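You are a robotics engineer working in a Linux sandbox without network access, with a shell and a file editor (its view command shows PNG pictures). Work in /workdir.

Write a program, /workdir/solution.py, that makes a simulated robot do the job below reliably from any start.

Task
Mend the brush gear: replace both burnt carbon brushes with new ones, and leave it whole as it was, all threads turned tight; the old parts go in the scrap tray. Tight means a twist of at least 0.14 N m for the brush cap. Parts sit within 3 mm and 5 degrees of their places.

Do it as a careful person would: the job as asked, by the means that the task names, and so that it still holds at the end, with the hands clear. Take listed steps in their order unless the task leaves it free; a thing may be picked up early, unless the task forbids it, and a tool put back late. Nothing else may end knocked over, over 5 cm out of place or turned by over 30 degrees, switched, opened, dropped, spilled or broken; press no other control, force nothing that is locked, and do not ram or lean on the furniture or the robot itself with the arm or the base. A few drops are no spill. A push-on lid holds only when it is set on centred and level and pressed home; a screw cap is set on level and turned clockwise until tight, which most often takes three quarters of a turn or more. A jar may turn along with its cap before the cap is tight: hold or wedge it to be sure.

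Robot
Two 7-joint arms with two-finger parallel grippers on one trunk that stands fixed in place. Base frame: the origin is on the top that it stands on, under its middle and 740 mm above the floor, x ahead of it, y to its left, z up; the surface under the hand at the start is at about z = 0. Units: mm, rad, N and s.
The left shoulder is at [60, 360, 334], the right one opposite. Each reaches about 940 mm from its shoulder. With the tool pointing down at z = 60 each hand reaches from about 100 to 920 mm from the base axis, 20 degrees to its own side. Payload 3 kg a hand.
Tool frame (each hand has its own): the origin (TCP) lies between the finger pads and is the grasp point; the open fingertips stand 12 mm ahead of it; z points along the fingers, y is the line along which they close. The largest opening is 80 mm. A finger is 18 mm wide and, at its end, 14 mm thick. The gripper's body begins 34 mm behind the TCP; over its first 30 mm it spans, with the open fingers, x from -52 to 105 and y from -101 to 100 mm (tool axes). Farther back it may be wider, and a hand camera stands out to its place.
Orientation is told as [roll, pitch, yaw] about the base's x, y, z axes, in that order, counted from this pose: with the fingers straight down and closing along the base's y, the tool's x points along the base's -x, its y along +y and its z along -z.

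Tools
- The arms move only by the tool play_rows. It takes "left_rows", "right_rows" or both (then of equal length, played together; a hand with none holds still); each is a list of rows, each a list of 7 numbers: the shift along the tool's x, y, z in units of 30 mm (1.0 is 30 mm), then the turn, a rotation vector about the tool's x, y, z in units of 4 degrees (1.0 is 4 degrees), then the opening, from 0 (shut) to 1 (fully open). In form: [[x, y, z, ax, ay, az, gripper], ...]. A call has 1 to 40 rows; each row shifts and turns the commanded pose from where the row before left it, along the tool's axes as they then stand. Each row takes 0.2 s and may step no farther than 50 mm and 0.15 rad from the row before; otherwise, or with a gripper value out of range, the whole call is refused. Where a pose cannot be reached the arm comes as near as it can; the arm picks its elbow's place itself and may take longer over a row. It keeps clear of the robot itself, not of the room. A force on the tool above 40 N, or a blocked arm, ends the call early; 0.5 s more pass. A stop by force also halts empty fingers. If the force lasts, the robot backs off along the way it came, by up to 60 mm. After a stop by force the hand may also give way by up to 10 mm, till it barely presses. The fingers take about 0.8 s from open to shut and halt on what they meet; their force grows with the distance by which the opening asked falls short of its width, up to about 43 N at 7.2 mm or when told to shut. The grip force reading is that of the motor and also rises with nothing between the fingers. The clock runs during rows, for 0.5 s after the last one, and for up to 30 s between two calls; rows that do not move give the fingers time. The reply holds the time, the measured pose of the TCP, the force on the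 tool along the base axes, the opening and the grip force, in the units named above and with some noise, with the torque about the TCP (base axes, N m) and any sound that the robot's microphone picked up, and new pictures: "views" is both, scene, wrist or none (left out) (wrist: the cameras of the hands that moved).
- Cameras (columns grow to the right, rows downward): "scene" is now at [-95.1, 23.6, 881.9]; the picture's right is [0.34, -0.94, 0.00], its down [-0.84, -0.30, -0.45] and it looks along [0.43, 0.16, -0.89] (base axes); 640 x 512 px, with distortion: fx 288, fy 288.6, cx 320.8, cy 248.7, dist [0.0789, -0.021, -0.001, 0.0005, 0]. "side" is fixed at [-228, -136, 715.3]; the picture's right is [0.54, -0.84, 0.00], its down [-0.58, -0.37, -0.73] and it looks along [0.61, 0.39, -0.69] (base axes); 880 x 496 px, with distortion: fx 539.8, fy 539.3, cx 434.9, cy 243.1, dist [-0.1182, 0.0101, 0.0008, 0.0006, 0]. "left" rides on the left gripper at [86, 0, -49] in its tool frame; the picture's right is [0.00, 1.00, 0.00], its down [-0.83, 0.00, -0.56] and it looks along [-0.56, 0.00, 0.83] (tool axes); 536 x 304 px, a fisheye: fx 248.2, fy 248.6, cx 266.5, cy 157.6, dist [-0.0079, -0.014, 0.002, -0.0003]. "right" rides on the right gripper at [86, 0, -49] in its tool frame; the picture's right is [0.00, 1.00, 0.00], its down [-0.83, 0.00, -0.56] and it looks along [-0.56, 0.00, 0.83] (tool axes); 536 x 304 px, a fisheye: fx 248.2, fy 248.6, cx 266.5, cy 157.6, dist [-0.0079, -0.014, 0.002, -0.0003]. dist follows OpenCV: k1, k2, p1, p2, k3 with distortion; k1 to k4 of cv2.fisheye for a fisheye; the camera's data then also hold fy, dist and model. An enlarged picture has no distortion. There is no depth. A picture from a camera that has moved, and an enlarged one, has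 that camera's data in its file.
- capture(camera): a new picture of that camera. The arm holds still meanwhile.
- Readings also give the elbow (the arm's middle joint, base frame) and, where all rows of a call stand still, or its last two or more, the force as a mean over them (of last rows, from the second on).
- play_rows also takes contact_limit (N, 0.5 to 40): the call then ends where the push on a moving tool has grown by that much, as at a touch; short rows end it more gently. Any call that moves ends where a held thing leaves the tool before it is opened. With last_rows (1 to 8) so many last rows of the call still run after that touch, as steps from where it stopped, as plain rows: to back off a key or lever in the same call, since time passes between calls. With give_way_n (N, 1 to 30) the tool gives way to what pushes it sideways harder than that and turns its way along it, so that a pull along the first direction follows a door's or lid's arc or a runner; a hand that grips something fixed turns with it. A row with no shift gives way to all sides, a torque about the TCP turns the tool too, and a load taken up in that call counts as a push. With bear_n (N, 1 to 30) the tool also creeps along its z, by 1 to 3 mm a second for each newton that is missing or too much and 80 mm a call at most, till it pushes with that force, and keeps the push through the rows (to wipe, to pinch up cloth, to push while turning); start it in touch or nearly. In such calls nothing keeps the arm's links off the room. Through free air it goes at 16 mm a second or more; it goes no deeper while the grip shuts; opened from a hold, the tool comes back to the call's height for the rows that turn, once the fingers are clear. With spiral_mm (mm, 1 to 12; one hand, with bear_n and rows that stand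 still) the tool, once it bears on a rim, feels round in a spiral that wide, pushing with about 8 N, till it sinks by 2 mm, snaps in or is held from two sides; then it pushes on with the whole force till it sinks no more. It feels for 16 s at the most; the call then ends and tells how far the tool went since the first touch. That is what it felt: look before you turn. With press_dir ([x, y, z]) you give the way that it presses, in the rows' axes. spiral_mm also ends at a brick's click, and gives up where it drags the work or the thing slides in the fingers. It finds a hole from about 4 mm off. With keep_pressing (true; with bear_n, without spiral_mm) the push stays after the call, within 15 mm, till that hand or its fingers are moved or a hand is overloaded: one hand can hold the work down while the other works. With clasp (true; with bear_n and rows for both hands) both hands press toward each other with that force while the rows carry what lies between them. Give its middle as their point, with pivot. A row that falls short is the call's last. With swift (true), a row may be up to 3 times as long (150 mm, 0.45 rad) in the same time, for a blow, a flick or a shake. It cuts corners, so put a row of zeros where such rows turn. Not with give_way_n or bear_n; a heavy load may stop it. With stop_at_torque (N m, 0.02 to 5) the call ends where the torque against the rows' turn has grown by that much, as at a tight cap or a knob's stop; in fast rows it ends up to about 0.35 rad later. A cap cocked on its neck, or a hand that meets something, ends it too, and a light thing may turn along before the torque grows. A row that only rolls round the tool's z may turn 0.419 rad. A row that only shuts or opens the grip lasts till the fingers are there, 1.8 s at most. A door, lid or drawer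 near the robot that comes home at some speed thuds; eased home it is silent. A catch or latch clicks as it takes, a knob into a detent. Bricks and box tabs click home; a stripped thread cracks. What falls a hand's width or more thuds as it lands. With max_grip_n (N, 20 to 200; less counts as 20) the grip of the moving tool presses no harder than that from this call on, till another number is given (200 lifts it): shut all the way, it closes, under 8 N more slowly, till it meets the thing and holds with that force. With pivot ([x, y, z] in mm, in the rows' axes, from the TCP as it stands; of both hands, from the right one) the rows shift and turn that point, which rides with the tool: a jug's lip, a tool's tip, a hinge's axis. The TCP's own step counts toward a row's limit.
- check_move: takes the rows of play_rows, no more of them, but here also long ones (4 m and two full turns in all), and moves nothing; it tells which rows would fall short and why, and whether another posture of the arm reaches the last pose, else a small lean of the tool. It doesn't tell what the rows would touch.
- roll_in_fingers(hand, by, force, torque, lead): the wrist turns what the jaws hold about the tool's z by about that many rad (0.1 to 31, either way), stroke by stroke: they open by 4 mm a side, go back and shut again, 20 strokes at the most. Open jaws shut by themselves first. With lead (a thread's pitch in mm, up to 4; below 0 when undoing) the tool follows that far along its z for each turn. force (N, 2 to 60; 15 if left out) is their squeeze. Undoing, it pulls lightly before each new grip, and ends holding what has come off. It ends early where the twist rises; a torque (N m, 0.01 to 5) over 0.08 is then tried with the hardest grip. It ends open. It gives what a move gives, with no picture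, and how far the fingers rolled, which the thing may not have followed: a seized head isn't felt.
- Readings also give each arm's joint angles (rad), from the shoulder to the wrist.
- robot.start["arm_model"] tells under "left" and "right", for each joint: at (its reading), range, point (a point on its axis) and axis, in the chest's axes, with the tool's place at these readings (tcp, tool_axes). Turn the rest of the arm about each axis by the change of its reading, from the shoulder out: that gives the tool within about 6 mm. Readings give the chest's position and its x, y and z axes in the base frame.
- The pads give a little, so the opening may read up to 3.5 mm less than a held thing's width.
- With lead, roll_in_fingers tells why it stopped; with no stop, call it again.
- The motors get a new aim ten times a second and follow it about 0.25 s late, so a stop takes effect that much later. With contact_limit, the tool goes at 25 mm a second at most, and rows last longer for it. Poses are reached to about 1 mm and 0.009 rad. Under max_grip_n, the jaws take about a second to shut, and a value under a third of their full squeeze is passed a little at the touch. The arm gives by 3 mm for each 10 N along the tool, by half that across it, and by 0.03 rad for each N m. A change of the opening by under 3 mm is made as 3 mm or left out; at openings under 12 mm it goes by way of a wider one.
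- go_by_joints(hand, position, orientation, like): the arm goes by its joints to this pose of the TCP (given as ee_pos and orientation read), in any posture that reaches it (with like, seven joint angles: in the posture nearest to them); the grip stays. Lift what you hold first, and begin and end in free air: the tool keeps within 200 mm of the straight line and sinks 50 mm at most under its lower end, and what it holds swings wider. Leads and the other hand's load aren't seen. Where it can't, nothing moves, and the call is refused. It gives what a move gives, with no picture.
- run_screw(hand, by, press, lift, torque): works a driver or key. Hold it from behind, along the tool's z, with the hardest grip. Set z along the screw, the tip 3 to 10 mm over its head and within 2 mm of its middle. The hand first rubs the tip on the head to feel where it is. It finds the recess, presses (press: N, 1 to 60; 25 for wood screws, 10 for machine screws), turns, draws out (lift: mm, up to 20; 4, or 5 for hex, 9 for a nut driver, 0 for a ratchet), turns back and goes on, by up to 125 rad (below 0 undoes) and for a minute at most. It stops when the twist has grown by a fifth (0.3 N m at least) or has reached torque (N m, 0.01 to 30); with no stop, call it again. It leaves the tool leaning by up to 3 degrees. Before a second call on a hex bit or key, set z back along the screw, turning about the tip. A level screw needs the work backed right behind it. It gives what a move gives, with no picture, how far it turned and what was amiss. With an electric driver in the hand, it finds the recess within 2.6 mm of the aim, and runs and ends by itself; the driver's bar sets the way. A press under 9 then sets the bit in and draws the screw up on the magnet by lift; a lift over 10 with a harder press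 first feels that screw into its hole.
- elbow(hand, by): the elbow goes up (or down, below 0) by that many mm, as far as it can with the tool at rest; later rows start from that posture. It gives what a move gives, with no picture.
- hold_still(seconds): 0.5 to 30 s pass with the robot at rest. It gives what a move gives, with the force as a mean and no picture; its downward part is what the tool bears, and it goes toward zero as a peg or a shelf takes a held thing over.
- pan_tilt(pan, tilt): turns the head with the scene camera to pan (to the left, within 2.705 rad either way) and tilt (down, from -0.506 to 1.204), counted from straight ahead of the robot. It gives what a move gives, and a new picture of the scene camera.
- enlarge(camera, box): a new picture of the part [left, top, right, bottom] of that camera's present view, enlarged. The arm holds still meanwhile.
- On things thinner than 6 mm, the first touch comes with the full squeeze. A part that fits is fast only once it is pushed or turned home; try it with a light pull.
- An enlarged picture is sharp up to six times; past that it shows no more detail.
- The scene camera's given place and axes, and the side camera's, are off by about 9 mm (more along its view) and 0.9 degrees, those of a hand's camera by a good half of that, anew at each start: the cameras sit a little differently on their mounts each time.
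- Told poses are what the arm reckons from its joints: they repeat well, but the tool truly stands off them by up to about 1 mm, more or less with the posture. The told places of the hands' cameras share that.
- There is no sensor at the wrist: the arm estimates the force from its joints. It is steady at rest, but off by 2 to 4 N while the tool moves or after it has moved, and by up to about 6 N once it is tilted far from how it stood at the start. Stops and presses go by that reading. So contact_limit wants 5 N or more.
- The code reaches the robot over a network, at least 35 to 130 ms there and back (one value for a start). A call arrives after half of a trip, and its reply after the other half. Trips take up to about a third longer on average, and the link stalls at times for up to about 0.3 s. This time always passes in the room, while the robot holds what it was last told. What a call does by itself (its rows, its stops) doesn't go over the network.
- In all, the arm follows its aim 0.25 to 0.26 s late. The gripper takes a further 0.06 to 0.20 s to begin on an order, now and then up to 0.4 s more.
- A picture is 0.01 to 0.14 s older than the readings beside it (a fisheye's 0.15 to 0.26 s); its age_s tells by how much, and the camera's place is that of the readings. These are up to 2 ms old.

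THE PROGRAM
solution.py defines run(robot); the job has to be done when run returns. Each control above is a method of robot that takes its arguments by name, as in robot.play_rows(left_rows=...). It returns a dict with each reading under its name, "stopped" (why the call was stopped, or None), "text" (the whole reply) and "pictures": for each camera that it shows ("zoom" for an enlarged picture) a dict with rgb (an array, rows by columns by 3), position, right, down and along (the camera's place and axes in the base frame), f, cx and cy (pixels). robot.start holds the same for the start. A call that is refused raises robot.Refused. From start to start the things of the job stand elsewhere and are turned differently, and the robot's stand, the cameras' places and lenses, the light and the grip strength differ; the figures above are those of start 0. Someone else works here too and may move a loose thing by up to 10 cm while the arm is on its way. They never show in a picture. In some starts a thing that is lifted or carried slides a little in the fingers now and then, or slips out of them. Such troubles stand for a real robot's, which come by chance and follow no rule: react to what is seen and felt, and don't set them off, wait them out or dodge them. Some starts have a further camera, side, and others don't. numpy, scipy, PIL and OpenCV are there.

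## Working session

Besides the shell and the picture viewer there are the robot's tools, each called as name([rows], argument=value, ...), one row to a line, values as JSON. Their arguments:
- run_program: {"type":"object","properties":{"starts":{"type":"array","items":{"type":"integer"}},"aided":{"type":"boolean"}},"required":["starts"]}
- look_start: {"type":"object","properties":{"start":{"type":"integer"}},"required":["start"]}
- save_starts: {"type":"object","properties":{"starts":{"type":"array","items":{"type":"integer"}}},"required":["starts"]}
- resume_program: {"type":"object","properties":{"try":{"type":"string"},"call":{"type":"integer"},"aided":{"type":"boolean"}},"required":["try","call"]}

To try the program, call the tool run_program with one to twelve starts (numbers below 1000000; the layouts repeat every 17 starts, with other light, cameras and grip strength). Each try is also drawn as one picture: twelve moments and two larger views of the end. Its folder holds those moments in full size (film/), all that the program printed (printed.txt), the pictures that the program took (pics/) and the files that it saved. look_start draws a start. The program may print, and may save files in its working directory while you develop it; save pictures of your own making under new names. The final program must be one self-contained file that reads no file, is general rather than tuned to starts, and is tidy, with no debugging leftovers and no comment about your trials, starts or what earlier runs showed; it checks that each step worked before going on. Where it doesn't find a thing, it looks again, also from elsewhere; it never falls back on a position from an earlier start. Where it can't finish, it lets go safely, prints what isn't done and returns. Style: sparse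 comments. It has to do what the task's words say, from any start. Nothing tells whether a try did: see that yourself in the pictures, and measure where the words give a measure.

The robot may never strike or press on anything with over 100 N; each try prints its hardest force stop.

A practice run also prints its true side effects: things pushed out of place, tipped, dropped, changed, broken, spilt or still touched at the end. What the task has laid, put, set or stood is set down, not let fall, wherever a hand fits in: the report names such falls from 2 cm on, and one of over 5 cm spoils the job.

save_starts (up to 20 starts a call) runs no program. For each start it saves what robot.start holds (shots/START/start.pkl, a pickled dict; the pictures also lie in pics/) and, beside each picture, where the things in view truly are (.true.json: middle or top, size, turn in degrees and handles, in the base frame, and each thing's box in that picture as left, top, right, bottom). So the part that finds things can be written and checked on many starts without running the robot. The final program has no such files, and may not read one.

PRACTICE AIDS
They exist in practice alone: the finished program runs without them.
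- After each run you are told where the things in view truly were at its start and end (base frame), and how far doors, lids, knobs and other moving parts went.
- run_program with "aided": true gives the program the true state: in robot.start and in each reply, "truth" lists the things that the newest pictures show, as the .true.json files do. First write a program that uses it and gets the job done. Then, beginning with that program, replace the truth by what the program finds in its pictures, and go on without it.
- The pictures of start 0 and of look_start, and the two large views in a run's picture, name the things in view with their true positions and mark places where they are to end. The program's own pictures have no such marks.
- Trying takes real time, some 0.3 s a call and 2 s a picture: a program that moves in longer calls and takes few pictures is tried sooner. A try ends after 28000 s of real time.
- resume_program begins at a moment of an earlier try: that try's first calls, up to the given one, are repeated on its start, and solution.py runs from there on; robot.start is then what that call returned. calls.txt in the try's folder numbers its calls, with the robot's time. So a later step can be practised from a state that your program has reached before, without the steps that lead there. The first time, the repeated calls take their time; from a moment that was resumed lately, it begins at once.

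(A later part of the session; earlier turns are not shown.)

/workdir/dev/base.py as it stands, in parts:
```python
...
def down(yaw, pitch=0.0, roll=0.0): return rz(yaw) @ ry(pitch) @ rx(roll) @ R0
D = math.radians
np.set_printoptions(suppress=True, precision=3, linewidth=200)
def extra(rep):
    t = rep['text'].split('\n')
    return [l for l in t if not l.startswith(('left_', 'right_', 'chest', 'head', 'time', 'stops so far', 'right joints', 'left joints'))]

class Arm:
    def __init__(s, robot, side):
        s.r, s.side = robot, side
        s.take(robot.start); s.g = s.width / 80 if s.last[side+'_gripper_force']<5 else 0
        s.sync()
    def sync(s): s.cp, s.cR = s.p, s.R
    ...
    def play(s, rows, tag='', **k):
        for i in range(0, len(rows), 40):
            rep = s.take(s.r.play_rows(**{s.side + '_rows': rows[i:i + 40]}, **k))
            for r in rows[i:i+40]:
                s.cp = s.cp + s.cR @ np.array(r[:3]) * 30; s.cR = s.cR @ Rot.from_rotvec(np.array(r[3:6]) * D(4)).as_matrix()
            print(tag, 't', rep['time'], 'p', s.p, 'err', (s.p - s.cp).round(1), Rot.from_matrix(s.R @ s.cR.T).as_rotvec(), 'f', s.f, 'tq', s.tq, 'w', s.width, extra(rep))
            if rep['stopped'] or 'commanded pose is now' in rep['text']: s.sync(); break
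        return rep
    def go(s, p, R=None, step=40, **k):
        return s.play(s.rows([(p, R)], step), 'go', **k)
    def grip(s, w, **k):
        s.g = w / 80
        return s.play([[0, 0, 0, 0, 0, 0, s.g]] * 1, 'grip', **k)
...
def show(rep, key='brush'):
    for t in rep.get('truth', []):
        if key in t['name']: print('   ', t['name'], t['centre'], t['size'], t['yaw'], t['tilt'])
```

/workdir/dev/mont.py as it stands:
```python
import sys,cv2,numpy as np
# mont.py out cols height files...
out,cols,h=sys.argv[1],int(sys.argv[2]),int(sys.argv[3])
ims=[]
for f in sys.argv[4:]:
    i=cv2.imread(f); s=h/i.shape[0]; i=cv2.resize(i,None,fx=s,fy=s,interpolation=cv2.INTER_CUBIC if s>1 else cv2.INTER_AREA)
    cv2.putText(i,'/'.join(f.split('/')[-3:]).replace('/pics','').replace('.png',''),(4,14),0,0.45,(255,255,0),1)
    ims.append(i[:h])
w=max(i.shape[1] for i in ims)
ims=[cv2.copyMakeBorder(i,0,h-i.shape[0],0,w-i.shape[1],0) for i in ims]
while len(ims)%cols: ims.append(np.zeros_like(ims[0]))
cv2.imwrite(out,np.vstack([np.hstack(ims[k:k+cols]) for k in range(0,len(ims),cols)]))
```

```bash
cd /workdir; R=$(ls -d runs/* | tail -1); cat $R/printed.txt | cut -c1-300; python3 dev/mont.py tmp/a.png 2 500 $(ls $R/pics/*.png | tail -2)
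```

```text
grip t 39.1 p [313.6  89.4 100.2] err [ 0.   0.  -0.1] [-0.     0.     0.003] f [-1.1  1.7  0.3] tq [-0.09  0.18 -0.14] w 46.4 []
roll t 42.0 p [315.2  87.5  99.8] err [ 1.6 -1.9 -0.5] [-0.004  0.006 -0.009] f [ 0.5  1.3 -0.7] tq [-0.07  0.33 -0.09] w 46.4 []
grip t 43.6 p [315.2  87.6  99.9] err [ 1.6 -1.8 -0.4] [-0.004  0.006 -0.004] f [ 0.4  1.3 -0.6] tq [-0.13  0.32 -0.12] w 37.4 []
roll t 45.4 p [315.2  89.7 100.2] err [ 1.6  0.3 -0.7] [-0.004  0.006  0.003] f [2.3 5.4 0.5] tq [-0.17  0.14 -0.09] w 37.4 []
roll t 47.4 p [313.6  89.7 100.7] err [ 0.   0.3 -0.8] [-0.006  0.006  0.005] f [-1.5  7.  -0.2] tq [-0.34  0.4  -0.04] w 37.4 []
go t 48.2 p [313.6  89.7 100.7] err [ 0.   0.3 -2.3] [-0.006  0.006  0.005] f [-1.2  7.5 -2.6] tq [-0.36  0.38 -0.03] w 37.4 []
    brush cap [315.0, 88.0, 96.0] [38.0, 38.0, 28.0] -134.0 0
    brush cap [265.0, 39.0, 94.0] [38.0, 38.0, 28.0] -135.0 0
go t 49.2 p [313.6  89.7 100.6] err [ 0.   0.3 -3.9] [-0.005  0.008  0.005] f [-0.3  9.4 -5.6] tq [-0.43  0.36 -0.03] w 37.4 []
go t 50.0 p [313.6  89.7 100.6] err [ 0.   0.3 -0.9] [-0.004  0.006  0.005] f [-1.2  7.9 -0.1] tq [-0.4   0.37  0.02] w 37.4 []
grip t 51.5 p [313.5  89.8 100.6] err [-0.1  0.4 -0.9] [-0.006  0.006  0.008] f [0.8 2.3 0.1] tq [-0.42  0.4  -0.03] w 46.4 []
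roll t 54.3 p [314.9  87.8 101.3] err [ 1.3 -1.6 -0.2] [-0.005  0.008 -0.012] f [0.7 2.1 0.1] tq [-0.21  0.26  0.04] w 46.4 []
grip t 55.9 p [315.1  88.  101.5] err [ 1.5 -1.4 -0. ] [-0.006  0.006 -0.007] f [1.3 2.4 0.3] tq [-0.25  0.28  0.03] w 37.4 []
roll t 57.8 p [314.8  89.5 101.9] err [ 1.2  0.1 -0.3] [-0.006  0.003  0.001] f [ 2.2  2.8 -1.9] tq [-0.19  0.04 -0.04] w 37.4 []
roll t 59.6 p [313.6  89.4 102.5] err [ 0.   0.  -0.3] [0.003 0.    0.001] f [-2.2  5.6 -1.1] tq [0.01 0.01 0.06] w 37.4 []
go t 60.5 p [313.6  89.4 102.5] err [ 0.   0.  -1.8] [0.003 0.    0.001] f [-3.5  5.  -3.2] tq [0.05 0.01 0.06] w 37.4 []
    brush cap [315.0, 88.0, 97.0] [38.0, 38.0, 28.0] 47.0 0
    brush cap [265.0, 39.0, 94.0] [38.0, 38.0, 28.0] -135.0 0
go t 61.5 p [313.6  89.4 102.5] err [ 0.   0.  -0.3] [0.003 0.    0.001] f [-4.3  4.3 -1.1] tq [ 0.06 -0.05  0.05] w 37.4 []
grip t 63.5 p [313.6  89.4 102.5] err [ 0.   0.  -0.3] [ 0.004 -0.001  0.003] f [-0.1  1.8 -0.3] tq [-0.18  0.25 -0.14] w 46.4 []
roll t 66.3 p [315.1  88.  102.5] err [ 1.5 -1.4 -0.3] [-0.002  0.005 -0.009] f [-0.3  1.   0.2] tq [-0.09  0.2   0.02] w 46.4 []
grip t 67.9 p [315.2  88.  102.6] err [ 1.6 -1.4 -0.2] [-0.001  0.004  0.002] f [-0.1  1.5  0. ] tq [ 0.02  0.02 -0.05] w 37.4 []
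roll t 69.7 p [315.   89.4 103.2] err [ 1.4  0.  -0.2] [-0.001  0.008 -0.002] f [ 2.2  4.3 -1.9] tq [-0.08  0.45 -0.05] w 37.4 []
roll t 71.7 p [313.5  89.5 103.6] err [-0.1  0.1 -0.4] [-0.007  0.01   0.001] f [-2.8  2.1  1.8] tq [-0.1   0.48 -0.09] w 37.4 []
go t 72.5 p [313.5  89.5 103.6] err [-0.1  0.1 -1.9] [-0.006  0.008  0.001] f [-3.3  5.  -0.4] tq [-0.06  0.33  0.  ] w 37.4 []
    brush cap [315.0, 88.0, 98.0] [38.0, 38.0, 28.0] -132.0 0
    brush cap [265.0, 39.0, 94.0] [38.0, 38.0, 28.0] -135.0 0
go t 73.5 p [313.5  89.5 103.6] err [-0.1  0.1 -3.4] [-0.006  0.008  0.001] f [  0.4  10.1 -10.1] tq [-0.59  0.55 -0.07] w 37.4 []
go t 74.4 p [313.5  89.5 103.6] err [-0.1  0.1 -0.4] [-0.006  0.008  0.001] f [-2.1  9.1 -3.8] tq [-0.43  0.4  -0.12] w 37.4 []
grip t 76.3 p [313.5  89.5 103.6] err [-0.1  0.1 -0.4] [-0.007  0.01   0.003] f [0.  0.7 0.5] tq [-0.12  0.14 -0.16] w 46.4 []
roll t 79.2 p [314.6  88.1 103.3] err [ 1.  -1.3 -0.7] [-0.002  0.005 -0.007] f [-1.3  0.1 -1.4] tq [-0.07 -0.08  0.02] w 46.4 []
grip t 80.7 p [314.6  88.1 103.2] err [ 1.  -1.3 -0.8] [-0.004  0.006 -0.002] f [-1.1  0.2 -1.7] tq [-0.03 -0.06  0.  ] w 37.4 []
roll t 82.7 p [315.1  89.3 103.7] err [ 1.5 -0.1 -1. ] [-0.005  0.005  0.003] f [ 4.2  6.4 -0.6] tq [-0.03  0.13 -0.08] w 37.4 []
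roll t 84.5 p [313.7  89.4 104.4] err [ 0.1  0.  -0.9] [-0.006  0.006  0.003] f [-2.8  8.  -0.2] tq [-0.37  0.26  0.01] w 37.4 []
go t 85.4 p [313.7  89.3 104.4] err [ 0.1 -0.1 -2.4] [-0.006  0.006  0.001] f [-2.4 10.2 -3.8] tq [-0.43  0.2   0.  ] w 37.4 []
    brush cap [315.0, 88.0, 99.0] [38.0, 38.0, 28.0] 49.0 0
    brush cap [265.0, 39.0, 94.0] [38.0, 38.0, 28.0] -135.0 0
go t 86.4 p [313.7  89.3 104.4] err [ 0.1 -0.1 -0.9] [-0.008  0.008  0.001] f [-2.8  7.9 -0.2] tq [-0.44  0.28 -0.05] w 37.4 []
grip t 88.2 p [313.7  89.4 104.3] err [ 0.1  0.  -1. ] [-0.008  0.008  0.005] f [ 0.2  2.5 -0.2] tq [-0.39  0.25 -0.05] w 46.4 []
roll t 91.1 p [314.7  88.  104.7] err [ 1.1 -1.4 -0.6] [-0.004 -0.    -0.007] f [-0.1  1.8  0.8] tq [-0.18  0.02 -0.07] w 46.4 []
grip t 92.6 p [315.   88.2 104.8] err [ 1.4 -1.2 -0.5] [-0.006 -0.    -0.002] f [0.1 2.  1. ] tq [-0.18  0.12 -0.15] w 37.1 []
roll t 94.6 p [315.1  89.3 105.1] err [ 1.5 -0.1 -0.8] [-0.001  0.004  0.003] f [2.6 5.8 1.3] tq [-0.39  0.07 -0.01] w 37.1 []
roll t 96.4 p [314.1  88.9 106. ] err [ 0.5 -0.5 -0.5] [-0.001  0.008  0.003] f [-1.8  3.7  0.8] tq [-0.05  0.3  -0.14] w 37.1 []
go t 97.3 p [314.   89.1 107.4] err [ 0.4 -0.3 -0.6] [-0.001  0.008  0.003] f [-1.5  3.4 -0.1] tq [-0.02  0.34 -0.23] w 37.1 []
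    brush cap [315.0, 88.0, 102.0] [38.0, 38.0, 28.0] -131.0 0
    brush cap [265.0, 39.0, 94.0] [38.0, 38.0, 28.0] -135.0 0
go t 98.3 p [315.4  88.  108.7] err [ 1.8 -1.4 -0.8] [-0.002  0.008 -0.004] f [ 0.2  1.1 -0.3] tq [-0.08  0.29 -0.2 ] w 37.1 []
go t 100.7 p [315.1  88.  149.1] err [ 1.5 -1.4 -0.4] [-0.002  0.008 -0.006] f [ 1.6  1.8 -0.5] tq [-0.33  0.13 -0.14] w 37.1 []
    new carbon brush [179.0, 134.0, 23.0] [12.0, 20.0, 46.0] -106.0 0
    new carbon brush [239.0, 246.0, 23.0] [12.0, 20.0, 46.0] 113.0 0
    brush cap [316.0, 87.0, 143.0] [38.0, 38.0, 28.0] -131.0 0
    brush cap [265.0, 39.0, 94.0] [38.0, 38.0, 28.0] -135.0 0
    brush guard [300.0, -130.0, 30.0] [117.0, 47.0, 60.0] -135.0 0
    burnt carbon brush [315.0, 88.0, 81.0] [12.0, 20.0, 46.0] -135.0 0
Traceback (most recent call last):
  File "solution.py", line 78, in run
    show(robot.capture(camera='right'),'')
    ~~~~^^^^^^^^^^^^^^^^^^^^^^^^^^^^^^^^^^
  File "solution.py", line 61, in show
    if key in t['name']: print('   ', t['name'], t['centre'], t['size'], t['yaw'], t['tilt'])
                                                 ~^^^^^^^^^^
KeyError: 'centre'
```

View /workdir/tmp/a.png

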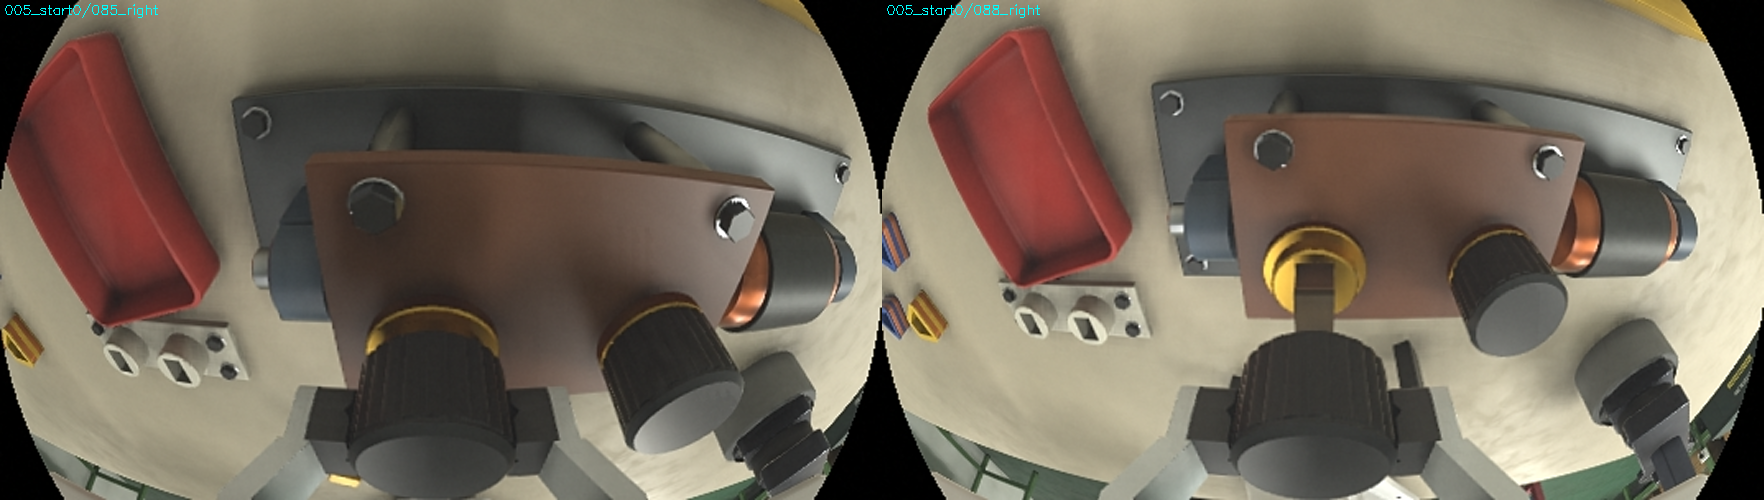

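```bash
cd /workdir; sed -i "s/if key in t\['name'\]: print/if key in t['name'] and 'centre' in t: print/" dev/base.py; sed -i "s/'tq', s.tq, //" dev/base.py; tail -2 runs/005_start0/calls.txt; cat > dev/e5.py <<'EOF'
def run(robot):
    A = Arm(robot, 'right'); A.g=0
    y=down(D(-45))
    A.go([260,-110,170], y)
    A.go([380,-30,170], y)
    A.go([375,-25,25], y)
    A.go([375,-25,15], y, step=1, contact_limit=5)
    A.grip(50)
    A.go([375,-25,170], y)
    c=np.array([314.7,88.4,104.])
    A.go(c+[20,-20,50], y)
    robot.capture(camera='right')
    robot.enlarge(camera='right', box=[208, 30, 328, 150])
    A.go(c+[0,0,30], y)
    A.grip(30)
    A.go(c+[0,0,-2], y, step=10)
    A.grip(0)
    robot.capture(camera='right')
    A.go(c+[0,0,5], y, step=2)
    for d in ([1,1],[-1,-1],[2,2],[-2,-2],[1,-1],[-1,1],[2,-2],[-2,2]):
        A.go(c+[d[0]*.707,d[1]*.707,5], y)
    A.go(c+[0,0,5], y)
    A.go(c+[0,0,50], y, step=5)
    show(robot.capture(camera='right'),'burnt')
    robot.enlarge(camera='right', box=[178, 100, 358, 280])
    robot.enlarge(camera='side', box=[470, 240, 570, 340])
EOF
cat dev/base.py dev/e5.py > solution.py
```

```text
70 100.7 s play_rows
71 100.9 s capture
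```

resume_program(try="005_start0", call=70, aided=true)

```text
start 0: the program ran to its end; ended at 132 s after 28 calls; force stops 1, the hardest at 40 N; side effects: br burnt0 is still touched; picture: runs/006_start0/film.png
truly, at the start (base frame, mm): new carbon brush middle [179.0, 134.0, 23.0], turned -106.0 degrees; new carbon brush middle [239.0, 246.0, 23.0], turned 113.0 degrees; brush guard middle [290.0, 64.0, 104.0], turned -135.0 degrees; scrap top [456.0, 192.0, 4.0], turned 151.0 degrees; leaflet middle [568.0, -24.0, 133.0], turned -127.0 degrees; yellow coil middle [523.0, 460.0, 12.0], turned -116.0 degrees; blue coil middle [590.0, 392.0, 12.0], turned -139.0 degrees; blue coil middle [590.0, 534.0, 12.0], turned -150.0 degrees; hand nut middle [633.0, 315.0, 8.0], turned -135.0 degrees; scrap tray middle [456.0, 192.0, 15.0], turned 151.0 degrees; red coil middle [654.0, 463.0, 12.0], turned -155.0 degrees; connection board middle [721.0, 368.0, 9.0], turned -135.0 degrees
truly, at the end (base frame, mm): new carbon brush middle [179.0, 134.0, 23.0], turned -106.0 degrees; new carbon brush middle [239.0, 246.0, 23.0], turned 113.0 degrees; brush cap middle [348.0, -37.0, 14.0], turned 56.0 degrees; brush cap middle [265.0, 39.0, 94.0], turned -135.0 degrees; brush guard middle [299.0, -131.0, 30.0], turned -135.0 degrees; burnt carbon brush middle [315.0, 89.0, 133.0], turned -135.0 degrees; scrap top [456.0, 192.0, 4.0], turned 151.0 degrees; scrap tray middle [456.0, 192.0, 15.0], turned 151.0 degrees; leaflet middle [568.0, -24.0, 133.0], turned -127.0 degrees; hand nut middle [633.0, 315.0, 8.0], turned -135.0 degrees; blue coil middle [590.0, 392.0, 12.0], turned -139.0 degrees; yellow coil middle [523.0, 460.0,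 12.0], turned -116.0 degrees
] [ 0.001 -0.004  0.008] f [ 0.9  2.5 -1.1] w 37.1 []
go t 107.8 p [379.9 -29.9 170. ] err [-0.1  0.1  0. ] [-0.001 -0.001  0.001] f [-1.   1.1 -0.3] w 37.1 []
go t 109.3 p [375.  -25.3  25. ] err [-0.  -0.3  0. ] [0.004 0.001 0.003] f [ 0.6  1.2 -0.9] w 37.1 []
go t 110.9 p [375.2 -25.   23.8] err [0.2 0.  8.8] [0.011 0.006 0.01 ] f [-0.7 -2.5  4.4] w 37.1 ['stopped in row 5 (right hand): the force on the tool passed its limit at 40 N (the readings are from after the stop); the commanded pose is now the measured one']
grip t 112.1 p [375.2 -25.   23.8] err [0. 0. 0.] [ 0.001  0.001 -0.   ] f [-0.1 -0.4 -1.1] w 50.2 []
go t 113.6 p [374.1 -25.1 169.1] err [-0.9 -0.1 -0.9] [0.004 0.001 0.003] f [-1.   0.8 -2.3] w 50.2 []
go t 114.8 p [334.2  69.  153.8] err [-0.5  0.6 -0.2] [-0.004  0.001  0.003] f [-0.2  0.5 -0.4] w 50.2 ['heard: thud']
go t 116.0 p [314.2  88.4 133.9] err [-0.5  0.  -0.1] [-0.001  0.001  0.003] f [1.2 0.8 0.9] w 50.2 []
grip t 117.1 p [314.3  88.1 134.4] err [-0.4 -0.3  0.4] [-0.001  0.004  0.003] f [0.8 0.7 0.5] w 30.1 []
go t 118.6 p [314.1  89.1 101.4] err [-0.6  0.7 -0.6] [-0.001  0.004  0.005] f [-0.8  2.7 -0.1] w 30.1 []
grip t 119.8 p [314.2  88.4 102.3] err [-0.5  0.   0.3] [-0.003  0.003 -0.004] f [-1.   2.1  1.1] w 11.8 []
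go t 121.4 p [314.6  88.6 108.7] err [-0.1  0.2 -0.3] [-0.004  0.004 -0.004] f [-1.7 -0.4 -1.4] w 11.8 []
go t 122.3 p [314.7  88.6 109. ] err [-0.7 -0.5  0. ] [-0.004  0.006 -0.004] f [-3.4 -0.3 -2.4] w 11.8 []
go t 123.1 p [314.1  88.2 109.1] err [0.1 0.5 0.1] [-0.001  0.001 -0.004] f [-0.4  1.6 -1.1] w 11.8 []
go t 124.0 p [314.7  88.8 108.7] err [-1.4 -1.  -0.3] [-0.008  0.008 -0.004] f [-4.5 -3.3  0.1] w 11.8 []
go t 124.8 p [314.2  87.9 109.9] err [0.9 0.9 0.9] [ 0.002 -0.001 -0.004] f [ 1.1  4.1 -1.4] w 11.8 []
go t 125.7 p [315.   87.7 108.8] err [-0.4  0.  -0.2] [ 0.     0.004 -0.004] f [-3.5  2.7 -0.4] w 11.8 []
go t 126.5 p [314.4  88.7 108.9] err [ 0.4 -0.4 -0.1] [-0.004  0.004 -0.006] f [-1.4 -0.9 -1.2] w 11.8 []
go t 127.4 p [315.  88. 109.] err [-1.1  1.   0. ] [ 0.001  0.006 -0.004] f [-3.9  3.1 -0.7] w 11.8 []
go t 128.3 p [314.4  88.7 108.7] err [ 1.1 -1.1 -0.3] [-0.004  0.001 -0.006] f [ 0.7 -1.8 -0.1] w 11.8 []
go t 129.2 p [314.4  88.6 108.6] err [-0.3  0.2 -0.4] [-0.001  0.004 -0.004] f [-1.1  0.6 -0.1] w 11.8 []
go t 131.6 p [315.1  88.3 154.5] err [ 0.4 -0.1  0.5] [-0.001  0.004 -0.004] f [ 0.2  1.9 -0.9] w 11.8 []
    burnt carbon brush [315.0, 89.0, 133.0] [12.0, 20.0, 46.0] -135.0 0
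```

```bash
cd /workdir; R=$(ls -d runs/* | tail -1); head -c 2500 $R/printed.txt | cut -c1-300; python3 dev/mont.py tmp/a.png 3 500 $(ls $R/pics/*.png | tail -6)
```

```text
go t 106.4 p [ 260.4 -110.3  169.9] err [ 0.4 -0.3 -0.1] [ 0.001 -0.004  0.008] f [ 0.9  2.5 -1.1] w 37.1 []
go t 107.8 p [379.9 -29.9 170. ] err [-0.1  0.1  0. ] [-0.001 -0.001  0.001] f [-1.   1.1 -0.3] w 37.1 []
go t 109.3 p [375.  -25.3  25. ] err [-0.  -0.3  0. ] [0.004 0.001 0.003] f [ 0.6  1.2 -0.9] w 37.1 []
go t 110.9 p [375.2 -25.   23.8] err [0.2 0.  8.8] [0.011 0.006 0.01 ] f [-0.7 -2.5  4.4] w 37.1 ['stopped in row 5 (right hand): the force on the tool passed its limit at 40 N (the readings are from after the stop); the commanded pose is now the measured one']
grip t 112.1 p [375.2 -25.   23.8] err [0. 0. 0.] [ 0.001  0.001 -0.   ] f [-0.1 -0.4 -1.1] w 50.2 []
go t 113.6 p [374.1 -25.1 169.1] err [-0.9 -0.1 -0.9] [0.004 0.001 0.003] f [-1.   0.8 -2.3] w 50.2 []
go t 114.8 p [334.2  69.  153.8] err [-0.5  0.6 -0.2] [-0.004  0.001  0.003] f [-0.2  0.5 -0.4] w 50.2 ['heard: thud']
go t 116.0 p [314.2  88.4 133.9] err [-0.5  0.  -0.1] [-0.001  0.001  0.003] f [1.2 0.8 0.9] w 50.2 []
grip t 117.1 p [314.3  88.1 134.4] err [-0.4 -0.3  0.4] [-0.001  0.004  0.003] f [0.8 0.7 0.5] w 30.1 []
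go t 118.6 p [314.1  89.1 101.4] err [-0.6  0.7 -0.6] [-0.001  0.004  0.005] f [-0.8  2.7 -0.1] w 30.1 []
grip t 119.8 p [314.2  88.4 102.3] err [-0.5  0.   0.3] [-0.003  0.003 -0.004] f [-1.   2.1  1.1] w 11.8 []
go t 121.4 p [314.6  88.6 108.7] err [-0.1  0.2 -0.3] [-0.004  0.004 -0.004] f [-1.7 -0.4 -1.4] w 11.8 []
go t 122.3 p [314.7  88.6 109. ] err [-0.7 -0.5  0. ] [-0.004  0.006 -0.004] f [-3.4 -0.3 -2.4] w 11.8 []
go t 123.1 p [314.1  88.2 109.1] err [0.1 0.5 0.1] [-0.001  0.001 -0.004] f [-0.4  1.6 -1.1] w 11.8 []
go t 124.0 p [314.7  88.8 108.7] err [-1.4 -1.  -0.3] [-0.008  0.008 -0.004] f [-4.5 -3.3  0.1] w 11.8 []
go t 124.8 p [314.2  87.9 109.9] err [0.9 0.9 0.9] [ 0.002 -0.001 -0.004] f [ 1.1  4.1 -1.4] w 11.8 []
go t 125.7 p [315.   87.7 108.8] err [-0.4  0.  -0.2] [ 0.     0.004 -0.004] f [-3.5  2.7 -0.4] w 11.8 []
go t 126.5 p [314.4  88.7 108.9] err [ 0.4 -0.4 -0.1] [-0.004  0.004 -0.006] f [-1.4 -0.9 -1.2] w 11.8 []
go t 127.4 p [315.  88. 109.] err [-1.1  1.   0. ] [ 0.001  0.006 -0.004] f [-3.9  3.1 -0.7] w 11.8 []
go t 128.3 p [314.4  88.7 108.7] err [ 1.1 -1.1 -0.3] [-0.004  0.001 -0.006] f [ 0.7 -1.8 -0.1] w 11.8 []
go t 129.2 p [314.4  88.6 108.6] err [-0.3  0.2 -0.4] [-0.001  0.004 -0.004] f [-1.1  0.6 -0.1] w 11.8 []
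go t 131.6 p [315.1  88.3 154.5] err [ 0.4 -0.1  0.5] [-0.001  0.004 -0.004] f [ 0.2  1.9 -0.9] w 11.8 []
    burnt carbon 
```

View /workdir/tmp/a.png

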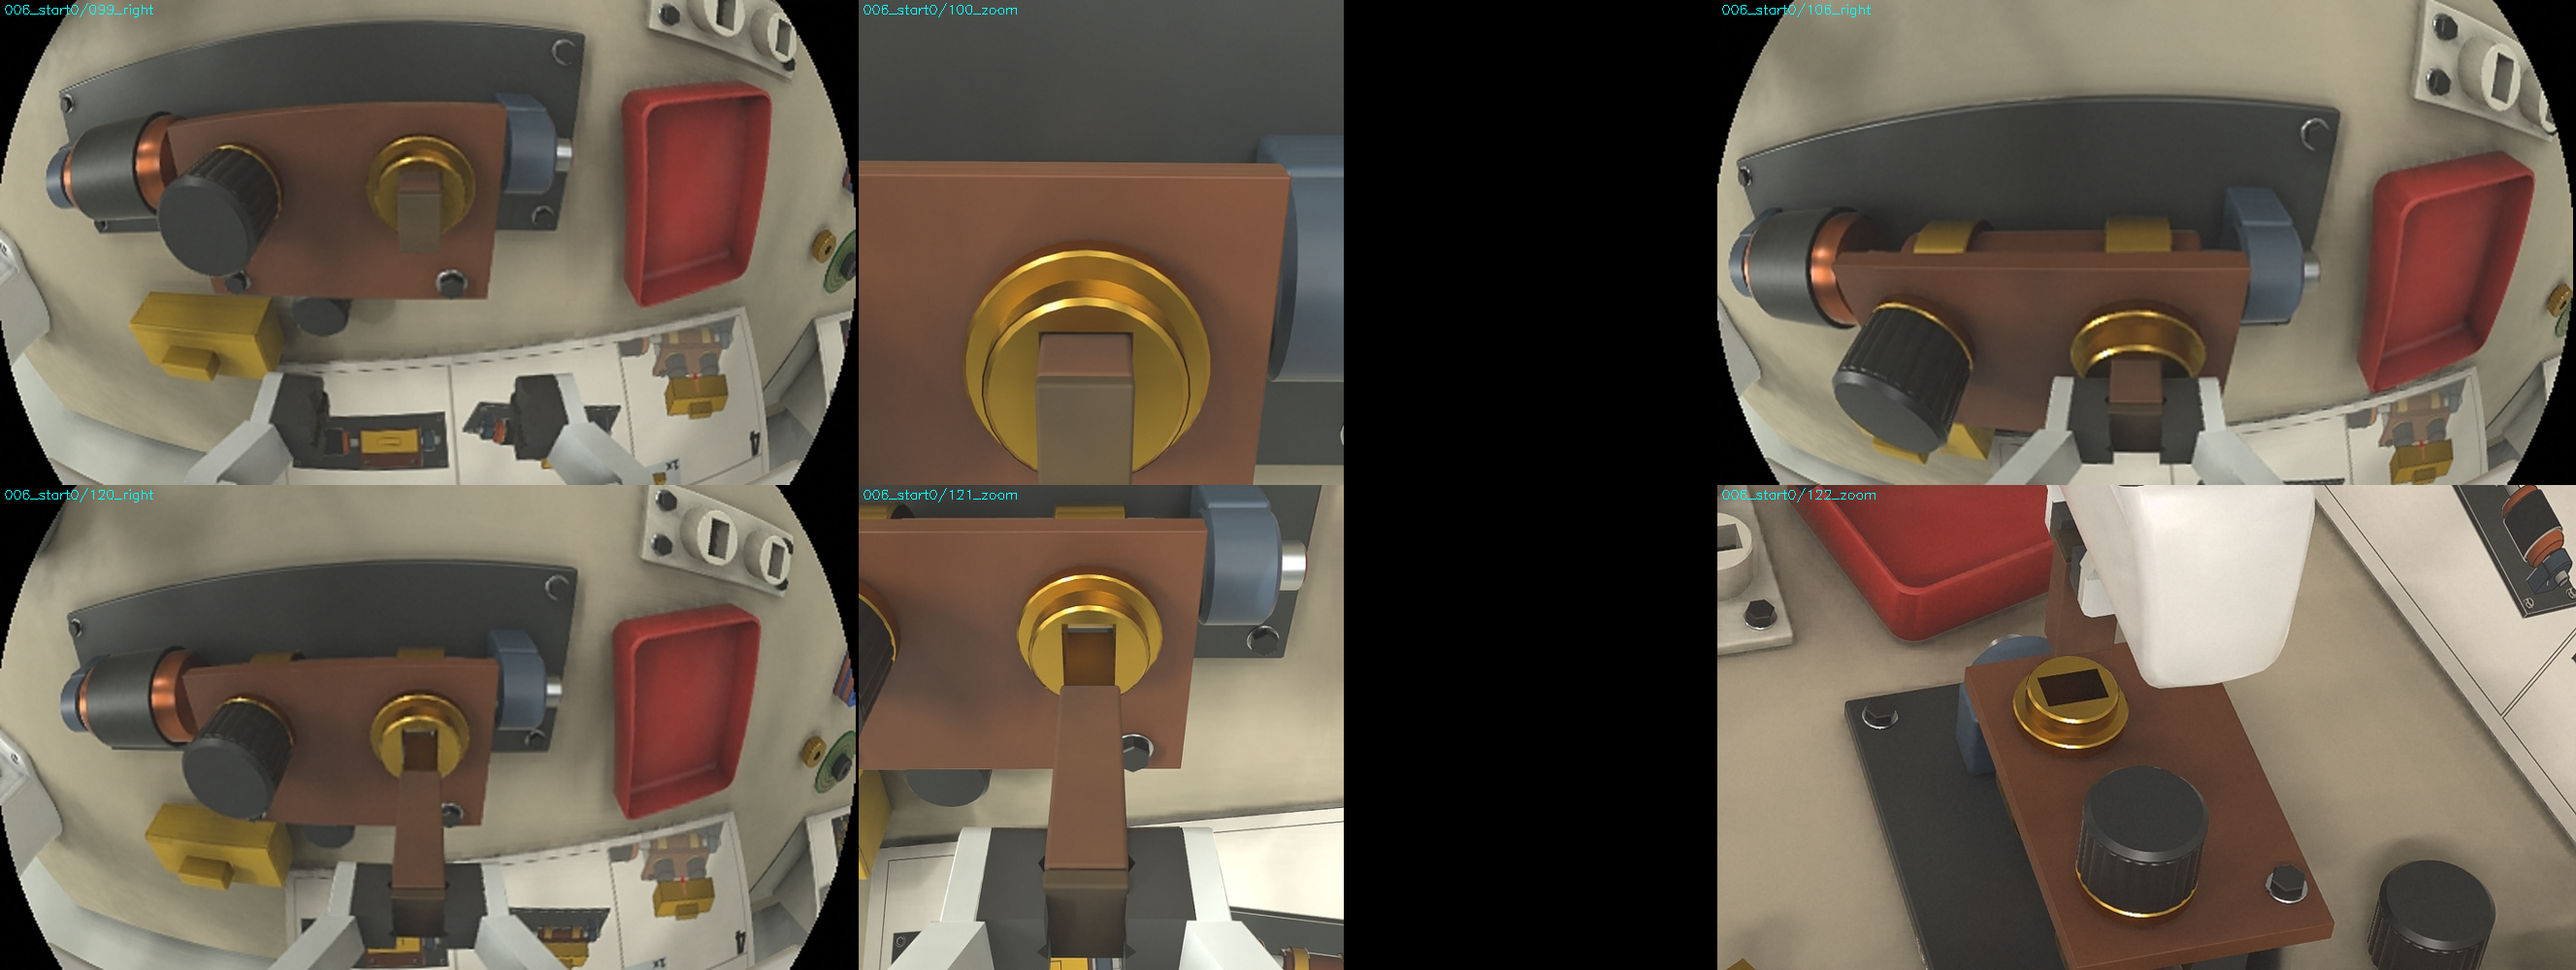

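```bash
cd /workdir; ls runs/006_start0/film; sed -n '69,80p' runs/006_start0/calls.txt; python3 - <<'EOF'
import cv2,glob,numpy as np
fs=sorted(glob.glob('runs/006_start0/film/*'))
ims=[cv2.resize(cv2.imread(f)[130:400,220:520],None,fx=1.5,fy=1.5) for f in fs[:8]]
print(cv2.imread(fs[0]).shape)
cv2.imwrite('tmp/a.png',np.vstack([np.hstack(ims[:4]),np.hstack(ims[4:])]))
EOF
```

```text
00_37s.png
01_44s.png
02_54s.png
03_60s.png
04_72s.png
05_79s.png
06_91s.png
07_96s.png
08_112s.png
09_119s.png
10_132s.png
11_132s.png
69 98.3 s play_rows
70 100.7 s play_rows
71 106.4 s play_rows
72 107.8 s play_rows
73 109.3 s play_rows
74 110.9 s play_rows
75 112.1 s play_rows
76 113.6 s play_rows
77 114.8 s play_rows
78 115.0 s capture
79 115.2 s enlarge
80 116.0 s play_rows
(400, 640, 3)
```

View /workdir/tmp/a.png

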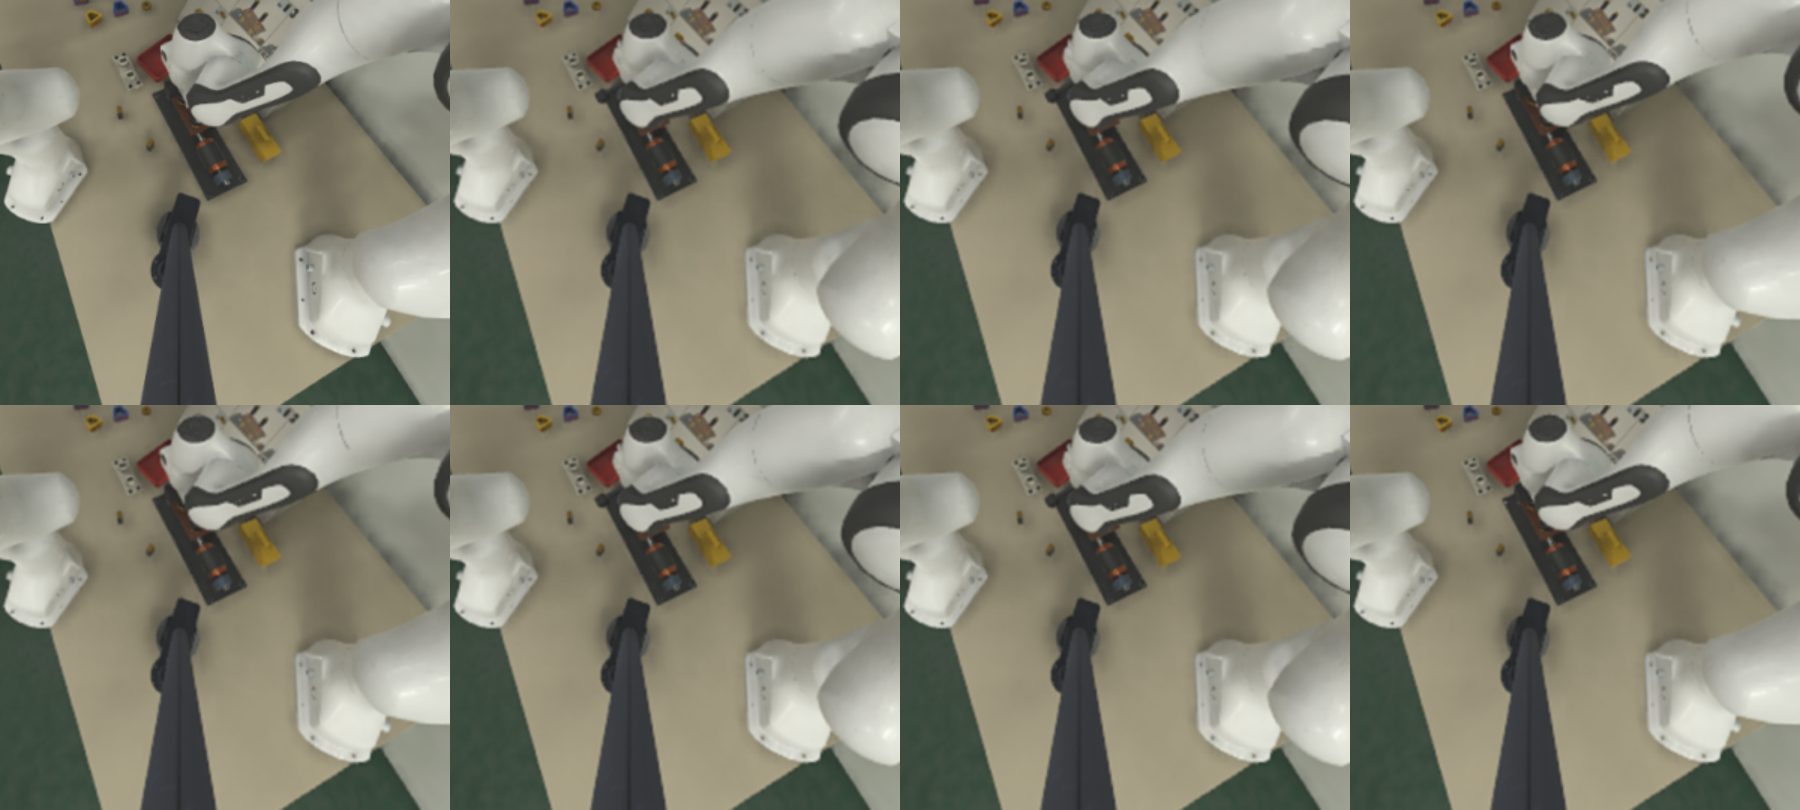

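```bash
cd /workdir; python3 - <<'EOF'
s=open('dev/base.py').read()
s=s.replace("'time', 'stops so far', ","'time', ")
s=s.replace("            print(tag,","            if not QUIET or rep['stopped']: print(tag,")
s=s.replace("D = math.radians","D = math.radians\nQUIET=False")
s=s.replace("return [l for l in t if","return [l.replace('(the readings are from after the stop); the commanded pose is now the measured one','#') for l in t if")
open('dev/base.py','w').write(s)
EOF
cat > dev/e6.py <<'EOF'
def run(robot):
    global QUIET
    QUIET=True
    L = Arm(robot, 'left'); A = Arm(robot, 'right')
    L.go([200, 760, 380], down(D(70)))
    A.go([300,100,330], down(D(45)))
    P=np.array([190,160,0.]); v=np.array([-.7071,.7071,0]); u=np.array([.7071,.7071,0])
    A.g=0.3
    A.go(P+[0,0,200]); A.go(P+[0,0,20])
    QUIET=False
    first = robot.start['head pan, tilt'][0] == 0.66
    if first:
        A.go(P+[0,0,5], step=1, contact_limit=5)
        A.go(P+[0,0,15]); A.go(P+[0,0,11]); A.go(P+[0,0,9]); A.go(P+[0,0,7]); A.go(P+[0,0,25])
        A.go(P+[0,0,0], step=5, contact_limit=8)
        A.go(P+[0,0,20])
        A.play([[0,0,0,0,0,0,A.g]]*8, 'bear', bear_n=5); A.sync()
        A.play([[0,0,0,0,0,0,A.g]]*2, 'still')
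        cases=[(45,45),(45,60),(45,72)]
    else:
        cases=[(-45,20),(-45,35),(-135,30),(-135,45),(-135,60)]
    QUIET=True
    for yaw,t in cases:
        A.go(P+[0,0,130])
        A.go(P+[0,0,130], down(D(yaw)))
        R=Rot.from_rotvec(v*D(t)).as_matrix()@down(D(yaw))
        A.go(P+[0,0,90], R)
        print('case',yaw,t, A.p-A.cp, A.q)
        A.go(P+[0,0,0], R, step=5, contact_limit=8)
        A.go(A.cp+[0,0,20])
EOF
cat dev/base.py dev/e6.py > solution.py
```

```text
(no output)
```

run_program(starts=[13,30])

```text
start 13: the program crashed; ended at 0 s after 1 calls; force stops 0; side effects: none; picture: runs/007_start13/film.png
truly, at the start (base frame, mm): new carbon brush middle [327.0, 311.0, 23.0], turned 62.0 degrees; new carbon brush middle [430.0, 430.0, 23.0], turned 156.0 degrees; brush guard middle [290.0, 64.0, 104.0], turned -135.0 degrees; scrap top [462.0, 209.0, 4.0], turned -146.0 degrees; leaflet middle [558.0, -40.0, 133.0], turned -144.0 degrees; yellow coil middle [523.0, 460.0, 12.0], turned -116.0 degrees; scrap tray middle [462.0, 209.0, 15.0], turned -146.0 degrees; blue coil middle [590.0, 534.0, 12.0], turned -150.0 degrees; blue coil middle [590.0, 392.0, 12.0], turned -139.0 degrees; red coil middle [654.0, 463.0, 12.0], turned -155.0 degrees
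truly, at the end (base frame, mm): new carbon brush middle [327.0, 311.0, 23.0], turned 62.0 degrees; new carbon brush middle [430.0, 430.0, 23.0], turned 156.0 degrees; brush guard middle [290.0, 64.0, 104.0], turned -135.0 degrees; scrap top [462.0, 209.0, 4.0], turned -146.0 degrees; leaflet middle [558.0, -40.0, 133.0], turned -144.0 degrees; yellow coil middle [523.0, 460.0, 12.0], turned -116.0 degrees; scrap tray middle [462.0, 209.0, 15.0], turned -146.0 degrees; blue coil middle [590.0, 534.0, 12.0], turned -150.0 degrees; blue coil middle [590.0, 392.0, 12.0], turned -139.0 degrees; red coil middle [654.0, 463.0, 12.0], turned -155.0 degrees
Traceback (most recent call last):
  File "solution.py", line 67, in run
    L.go([200, 760, 380], down(D(70)))
    ~~~~^^^^^^^^^^^^^^^^^^^^^^^^^^^^^^
  File "solution.py", line 50, in go
    return s.play(s.rows([(p, R)], step), 'go', **k)
           ~~~~~~^^^^^^^^^^^^^^^^^^^^^^^^^^^^^^^^^^^
  File "solution.py", line 43, in play
    rep = s.take(s.r.play_rows(**{s.side + '_rows': rows[i:i + 40]}, **k))
                 ~~~~~~~~~~~~~^^^^^^^^^^^^^^^^^^^^^^^^^^^^^^^^^^^^^^^^^^^
Refused: 1.00125 is not a number from 0 to 1

start 30: the program ran to its end; ended at 49 s after 29 calls; force stops 0; side effects: none; picture: runs/007_start30/film.png
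truly, at the start (base frame, mm): new carbon brush middle [327.0, 311.0, 23.0], turned 62.0 degrees; new carbon brush middle [430.0, 430.0, 23.0], turned 156.0 degrees; brush guard middle [290.0, 64.0, 104.0], turned -135.0 degrees; scrap top [462.0, 209.0, 4.0], turned -146.0 degrees; yellow coil middle [523.0, 460.0, 12.0], turned -116.0 degrees; leaflet middle [558.0, -40.0, 133.0], turned -144.0 degrees; blue coil middle [590.0, 392.0, 12.0], turned -139.0 degrees; blue coil middle [590.0, 534.0, 12.0], turned -150.0 degrees; red coil middle [654.0, 463.0, 12.0], turned -155.0 degrees; hand nut middle [633.0, 315.0, 8.0], turned -135.0 degrees; scrap tray middle [462.0, 209.0, 15.0], turned -146.0 degrees; connection board middle [721.0, 368.0, 9.0], turned -135.0 degrees
truly, at the end (base frame, mm): new carbon brush middle [327.0, 311.0, 23.0], turned 62.0 degrees; new carbon brush middle [430.0, 430.0, 23.0], turned 156.0 degrees; brush guard middle [290.0, 64.0, 104.0], turned -135.0 degrees; scrap top [462.0, 209.0, 4.0], turned -146.0 degrees; scrap tray middle [462.0, 209.0, 15.0], turned -146.0 degrees; leaflet middle [558.0, -40.0, 133.0], turned -144.0 degrees
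case -45 20 [-0.4 -0.5  0.5] [ 1.311  0.489 -0.03   2.021  0.22   0.953  1.904]
go t 18.5 p [190.  160.6  20.5] err [-0.   0.6 20.5] [ 0.004 -0.     0.005] f [-1.8  0.9  1.2] w 23.8 ["stopped in row 16 (right hand): the force on the tool changed by as much as was asked; the commanded pose now lies on the row's line, as far along as the tool got"]
case -45 35 [-0.4 -0.6 14.7] [ 1.326  0.48  -0.054  1.988  0.237  1.037  1.906]
go t 27.8 p [203.5 172.6  21.4] err [13.5 12.6 21.4] [ 0.156 -0.161 -0.003] f [-0.9 -0.7  1.9] w 23.7 ["stopped in row 19 (right hand): the force on the tool changed by as much as was asked; the commanded pose now lies on the row's line, as far along as the tool got"]
case -135 30 [-0.4 -0.7 40.1] [ 1.737  0.433 -0.482  2.058  0.461  1.011  2.068]
case -135 45 [ 39.9 -26.1 116.8] [ 2.028  0.482 -0.876  1.908  0.316  1.384  2.068]
case -135 60 [ 78.1 -51.  188.4] [ 2.033  0.501 -0.935  1.745  0.084  1.667  2.051]
```

```bash
cd /workdir; for R in $(ls -d runs/* | tail -2); do cat $R/printed.txt | cut -c1-300; done
```

```text
Traceback (most recent call last):
  File "solution.py", line 67, in run
    L.go([200, 760, 380], down(D(70)))
    ~~~~^^^^^^^^^^^^^^^^^^^^^^^^^^^^^^
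  File "solution.py", line 50, in go
    return s.play(s.rows([(p, R)], step), 'go', **k)
           ~~~~~~^^^^^^^^^^^^^^^^^^^^^^^^^^^^^^^^^^^
  File "solution.py", line 43, in play
    rep = s.take(s.r.play_rows(**{s.side + '_rows': rows[i:i + 40]}, **k))
                 ~~~~~~~~~~~~~^^^^^^^^^^^^^^^^^^^^^^^^^^^^^^^^^^^^^^^^^^^
Refused: 1.00125 is not a number from 0 to 1
case -45 20 [-0.4 -0.5  0.5] [ 1.311  0.489 -0.03   2.021  0.22   0.953  1.904]
go t 18.5 p [190.  160.6  20.5] err [-0.   0.6 20.5] [ 0.004 -0.     0.005] f [-1.8  0.9  1.2] w 23.8 ["stopped in row 16 (right hand): the force on the tool changed by as much as was asked; the commanded pose now lies on the row's line, as far along as the tool got"]
case -45 35 [-0.4 -0.6 14.7] [ 1.326  0.48  -0.054  1.988  0.237  1.037  1.906]
go t 27.8 p [203.5 172.6  21.4] err [13.5 12.6 21.4] [ 0.156 -0.161 -0.003] f [-0.9 -0.7  1.9] w 23.7 ["stopped in row 19 (right hand): the force on the tool changed by as much as was asked; the commanded pose now lies on the row's line, as far along as the tool got"]
case -135 30 [-0.4 -0.7 40.1] [ 1.737  0.433 -0.482  2.058  0.461  1.011  2.068]
case -135 45 [ 39.9 -26.1 116.8] [ 2.028  0.482 -0.876  1.908  0.316  1.384  2.068]
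case -135 60 [ 78.1 -51.  188.4] [ 2.033  0.501 -0.935  1.745  0.084  1.667  2.051]
```

```bash
cd /workdir; sed -i "s|s.g = s.width / 80 if|s.g = min(1, s.width / 80) if|" dev/base.py; cat > dev/e6.py <<'EOF'
def run(robot):
    global QUIET
    QUIET=True
    A = Arm(robot, 'left')
    P=np.array([385,480,0.]); v=np.array([-1.,0,0])
    A.g=0.25
    A.go(P+[0,0,20])
    QUIET=False
    first = robot.start['head pan, tilt'][0] == 0.349
    if first:
        A.go(P+[0,0,5], step=1, contact_limit=5)
        A.go(P+[0,0,15]); A.go(P+[0,0,11]); A.go(P+[0,0,9]); A.go(P+[0,0,7]); A.go(P+[0,0,25])
        A.go(P+[0,0,0], step=5, contact_limit=8)
        A.go(P+[0,0,20])
        A.play([[0,0,0,0,0,0,A.g]]*8, 'bear', bear_n=5); A.sync()
        A.play([[0,0,0,0,0,0,A.g]]*2, 'still')
        cases=[(90,45),(90,60),(90,72)]
    else:
        cases=[(-90,30),(-90,45),(-90,60),(0,45)]
    QUIET=True
    last=0
    for yaw,t in cases:
        A.go(P+[0,0,100])
        if yaw!=last: A.go(P+[0,0,100], down(D(yaw)))
        last=yaw
        R=Rot.from_rotvec(v*D(t)).as_matrix()@down(D(yaw))
        A.go(P+[0,0,75], R)
        print('case',yaw,t, A.p-A.cp, A.q)
        A.go(P+[0,0,0], R, step=5, contact_limit=8)
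EOF
cat dev/base.py dev/e6.py > solution.py
```

```text
(no output)
```

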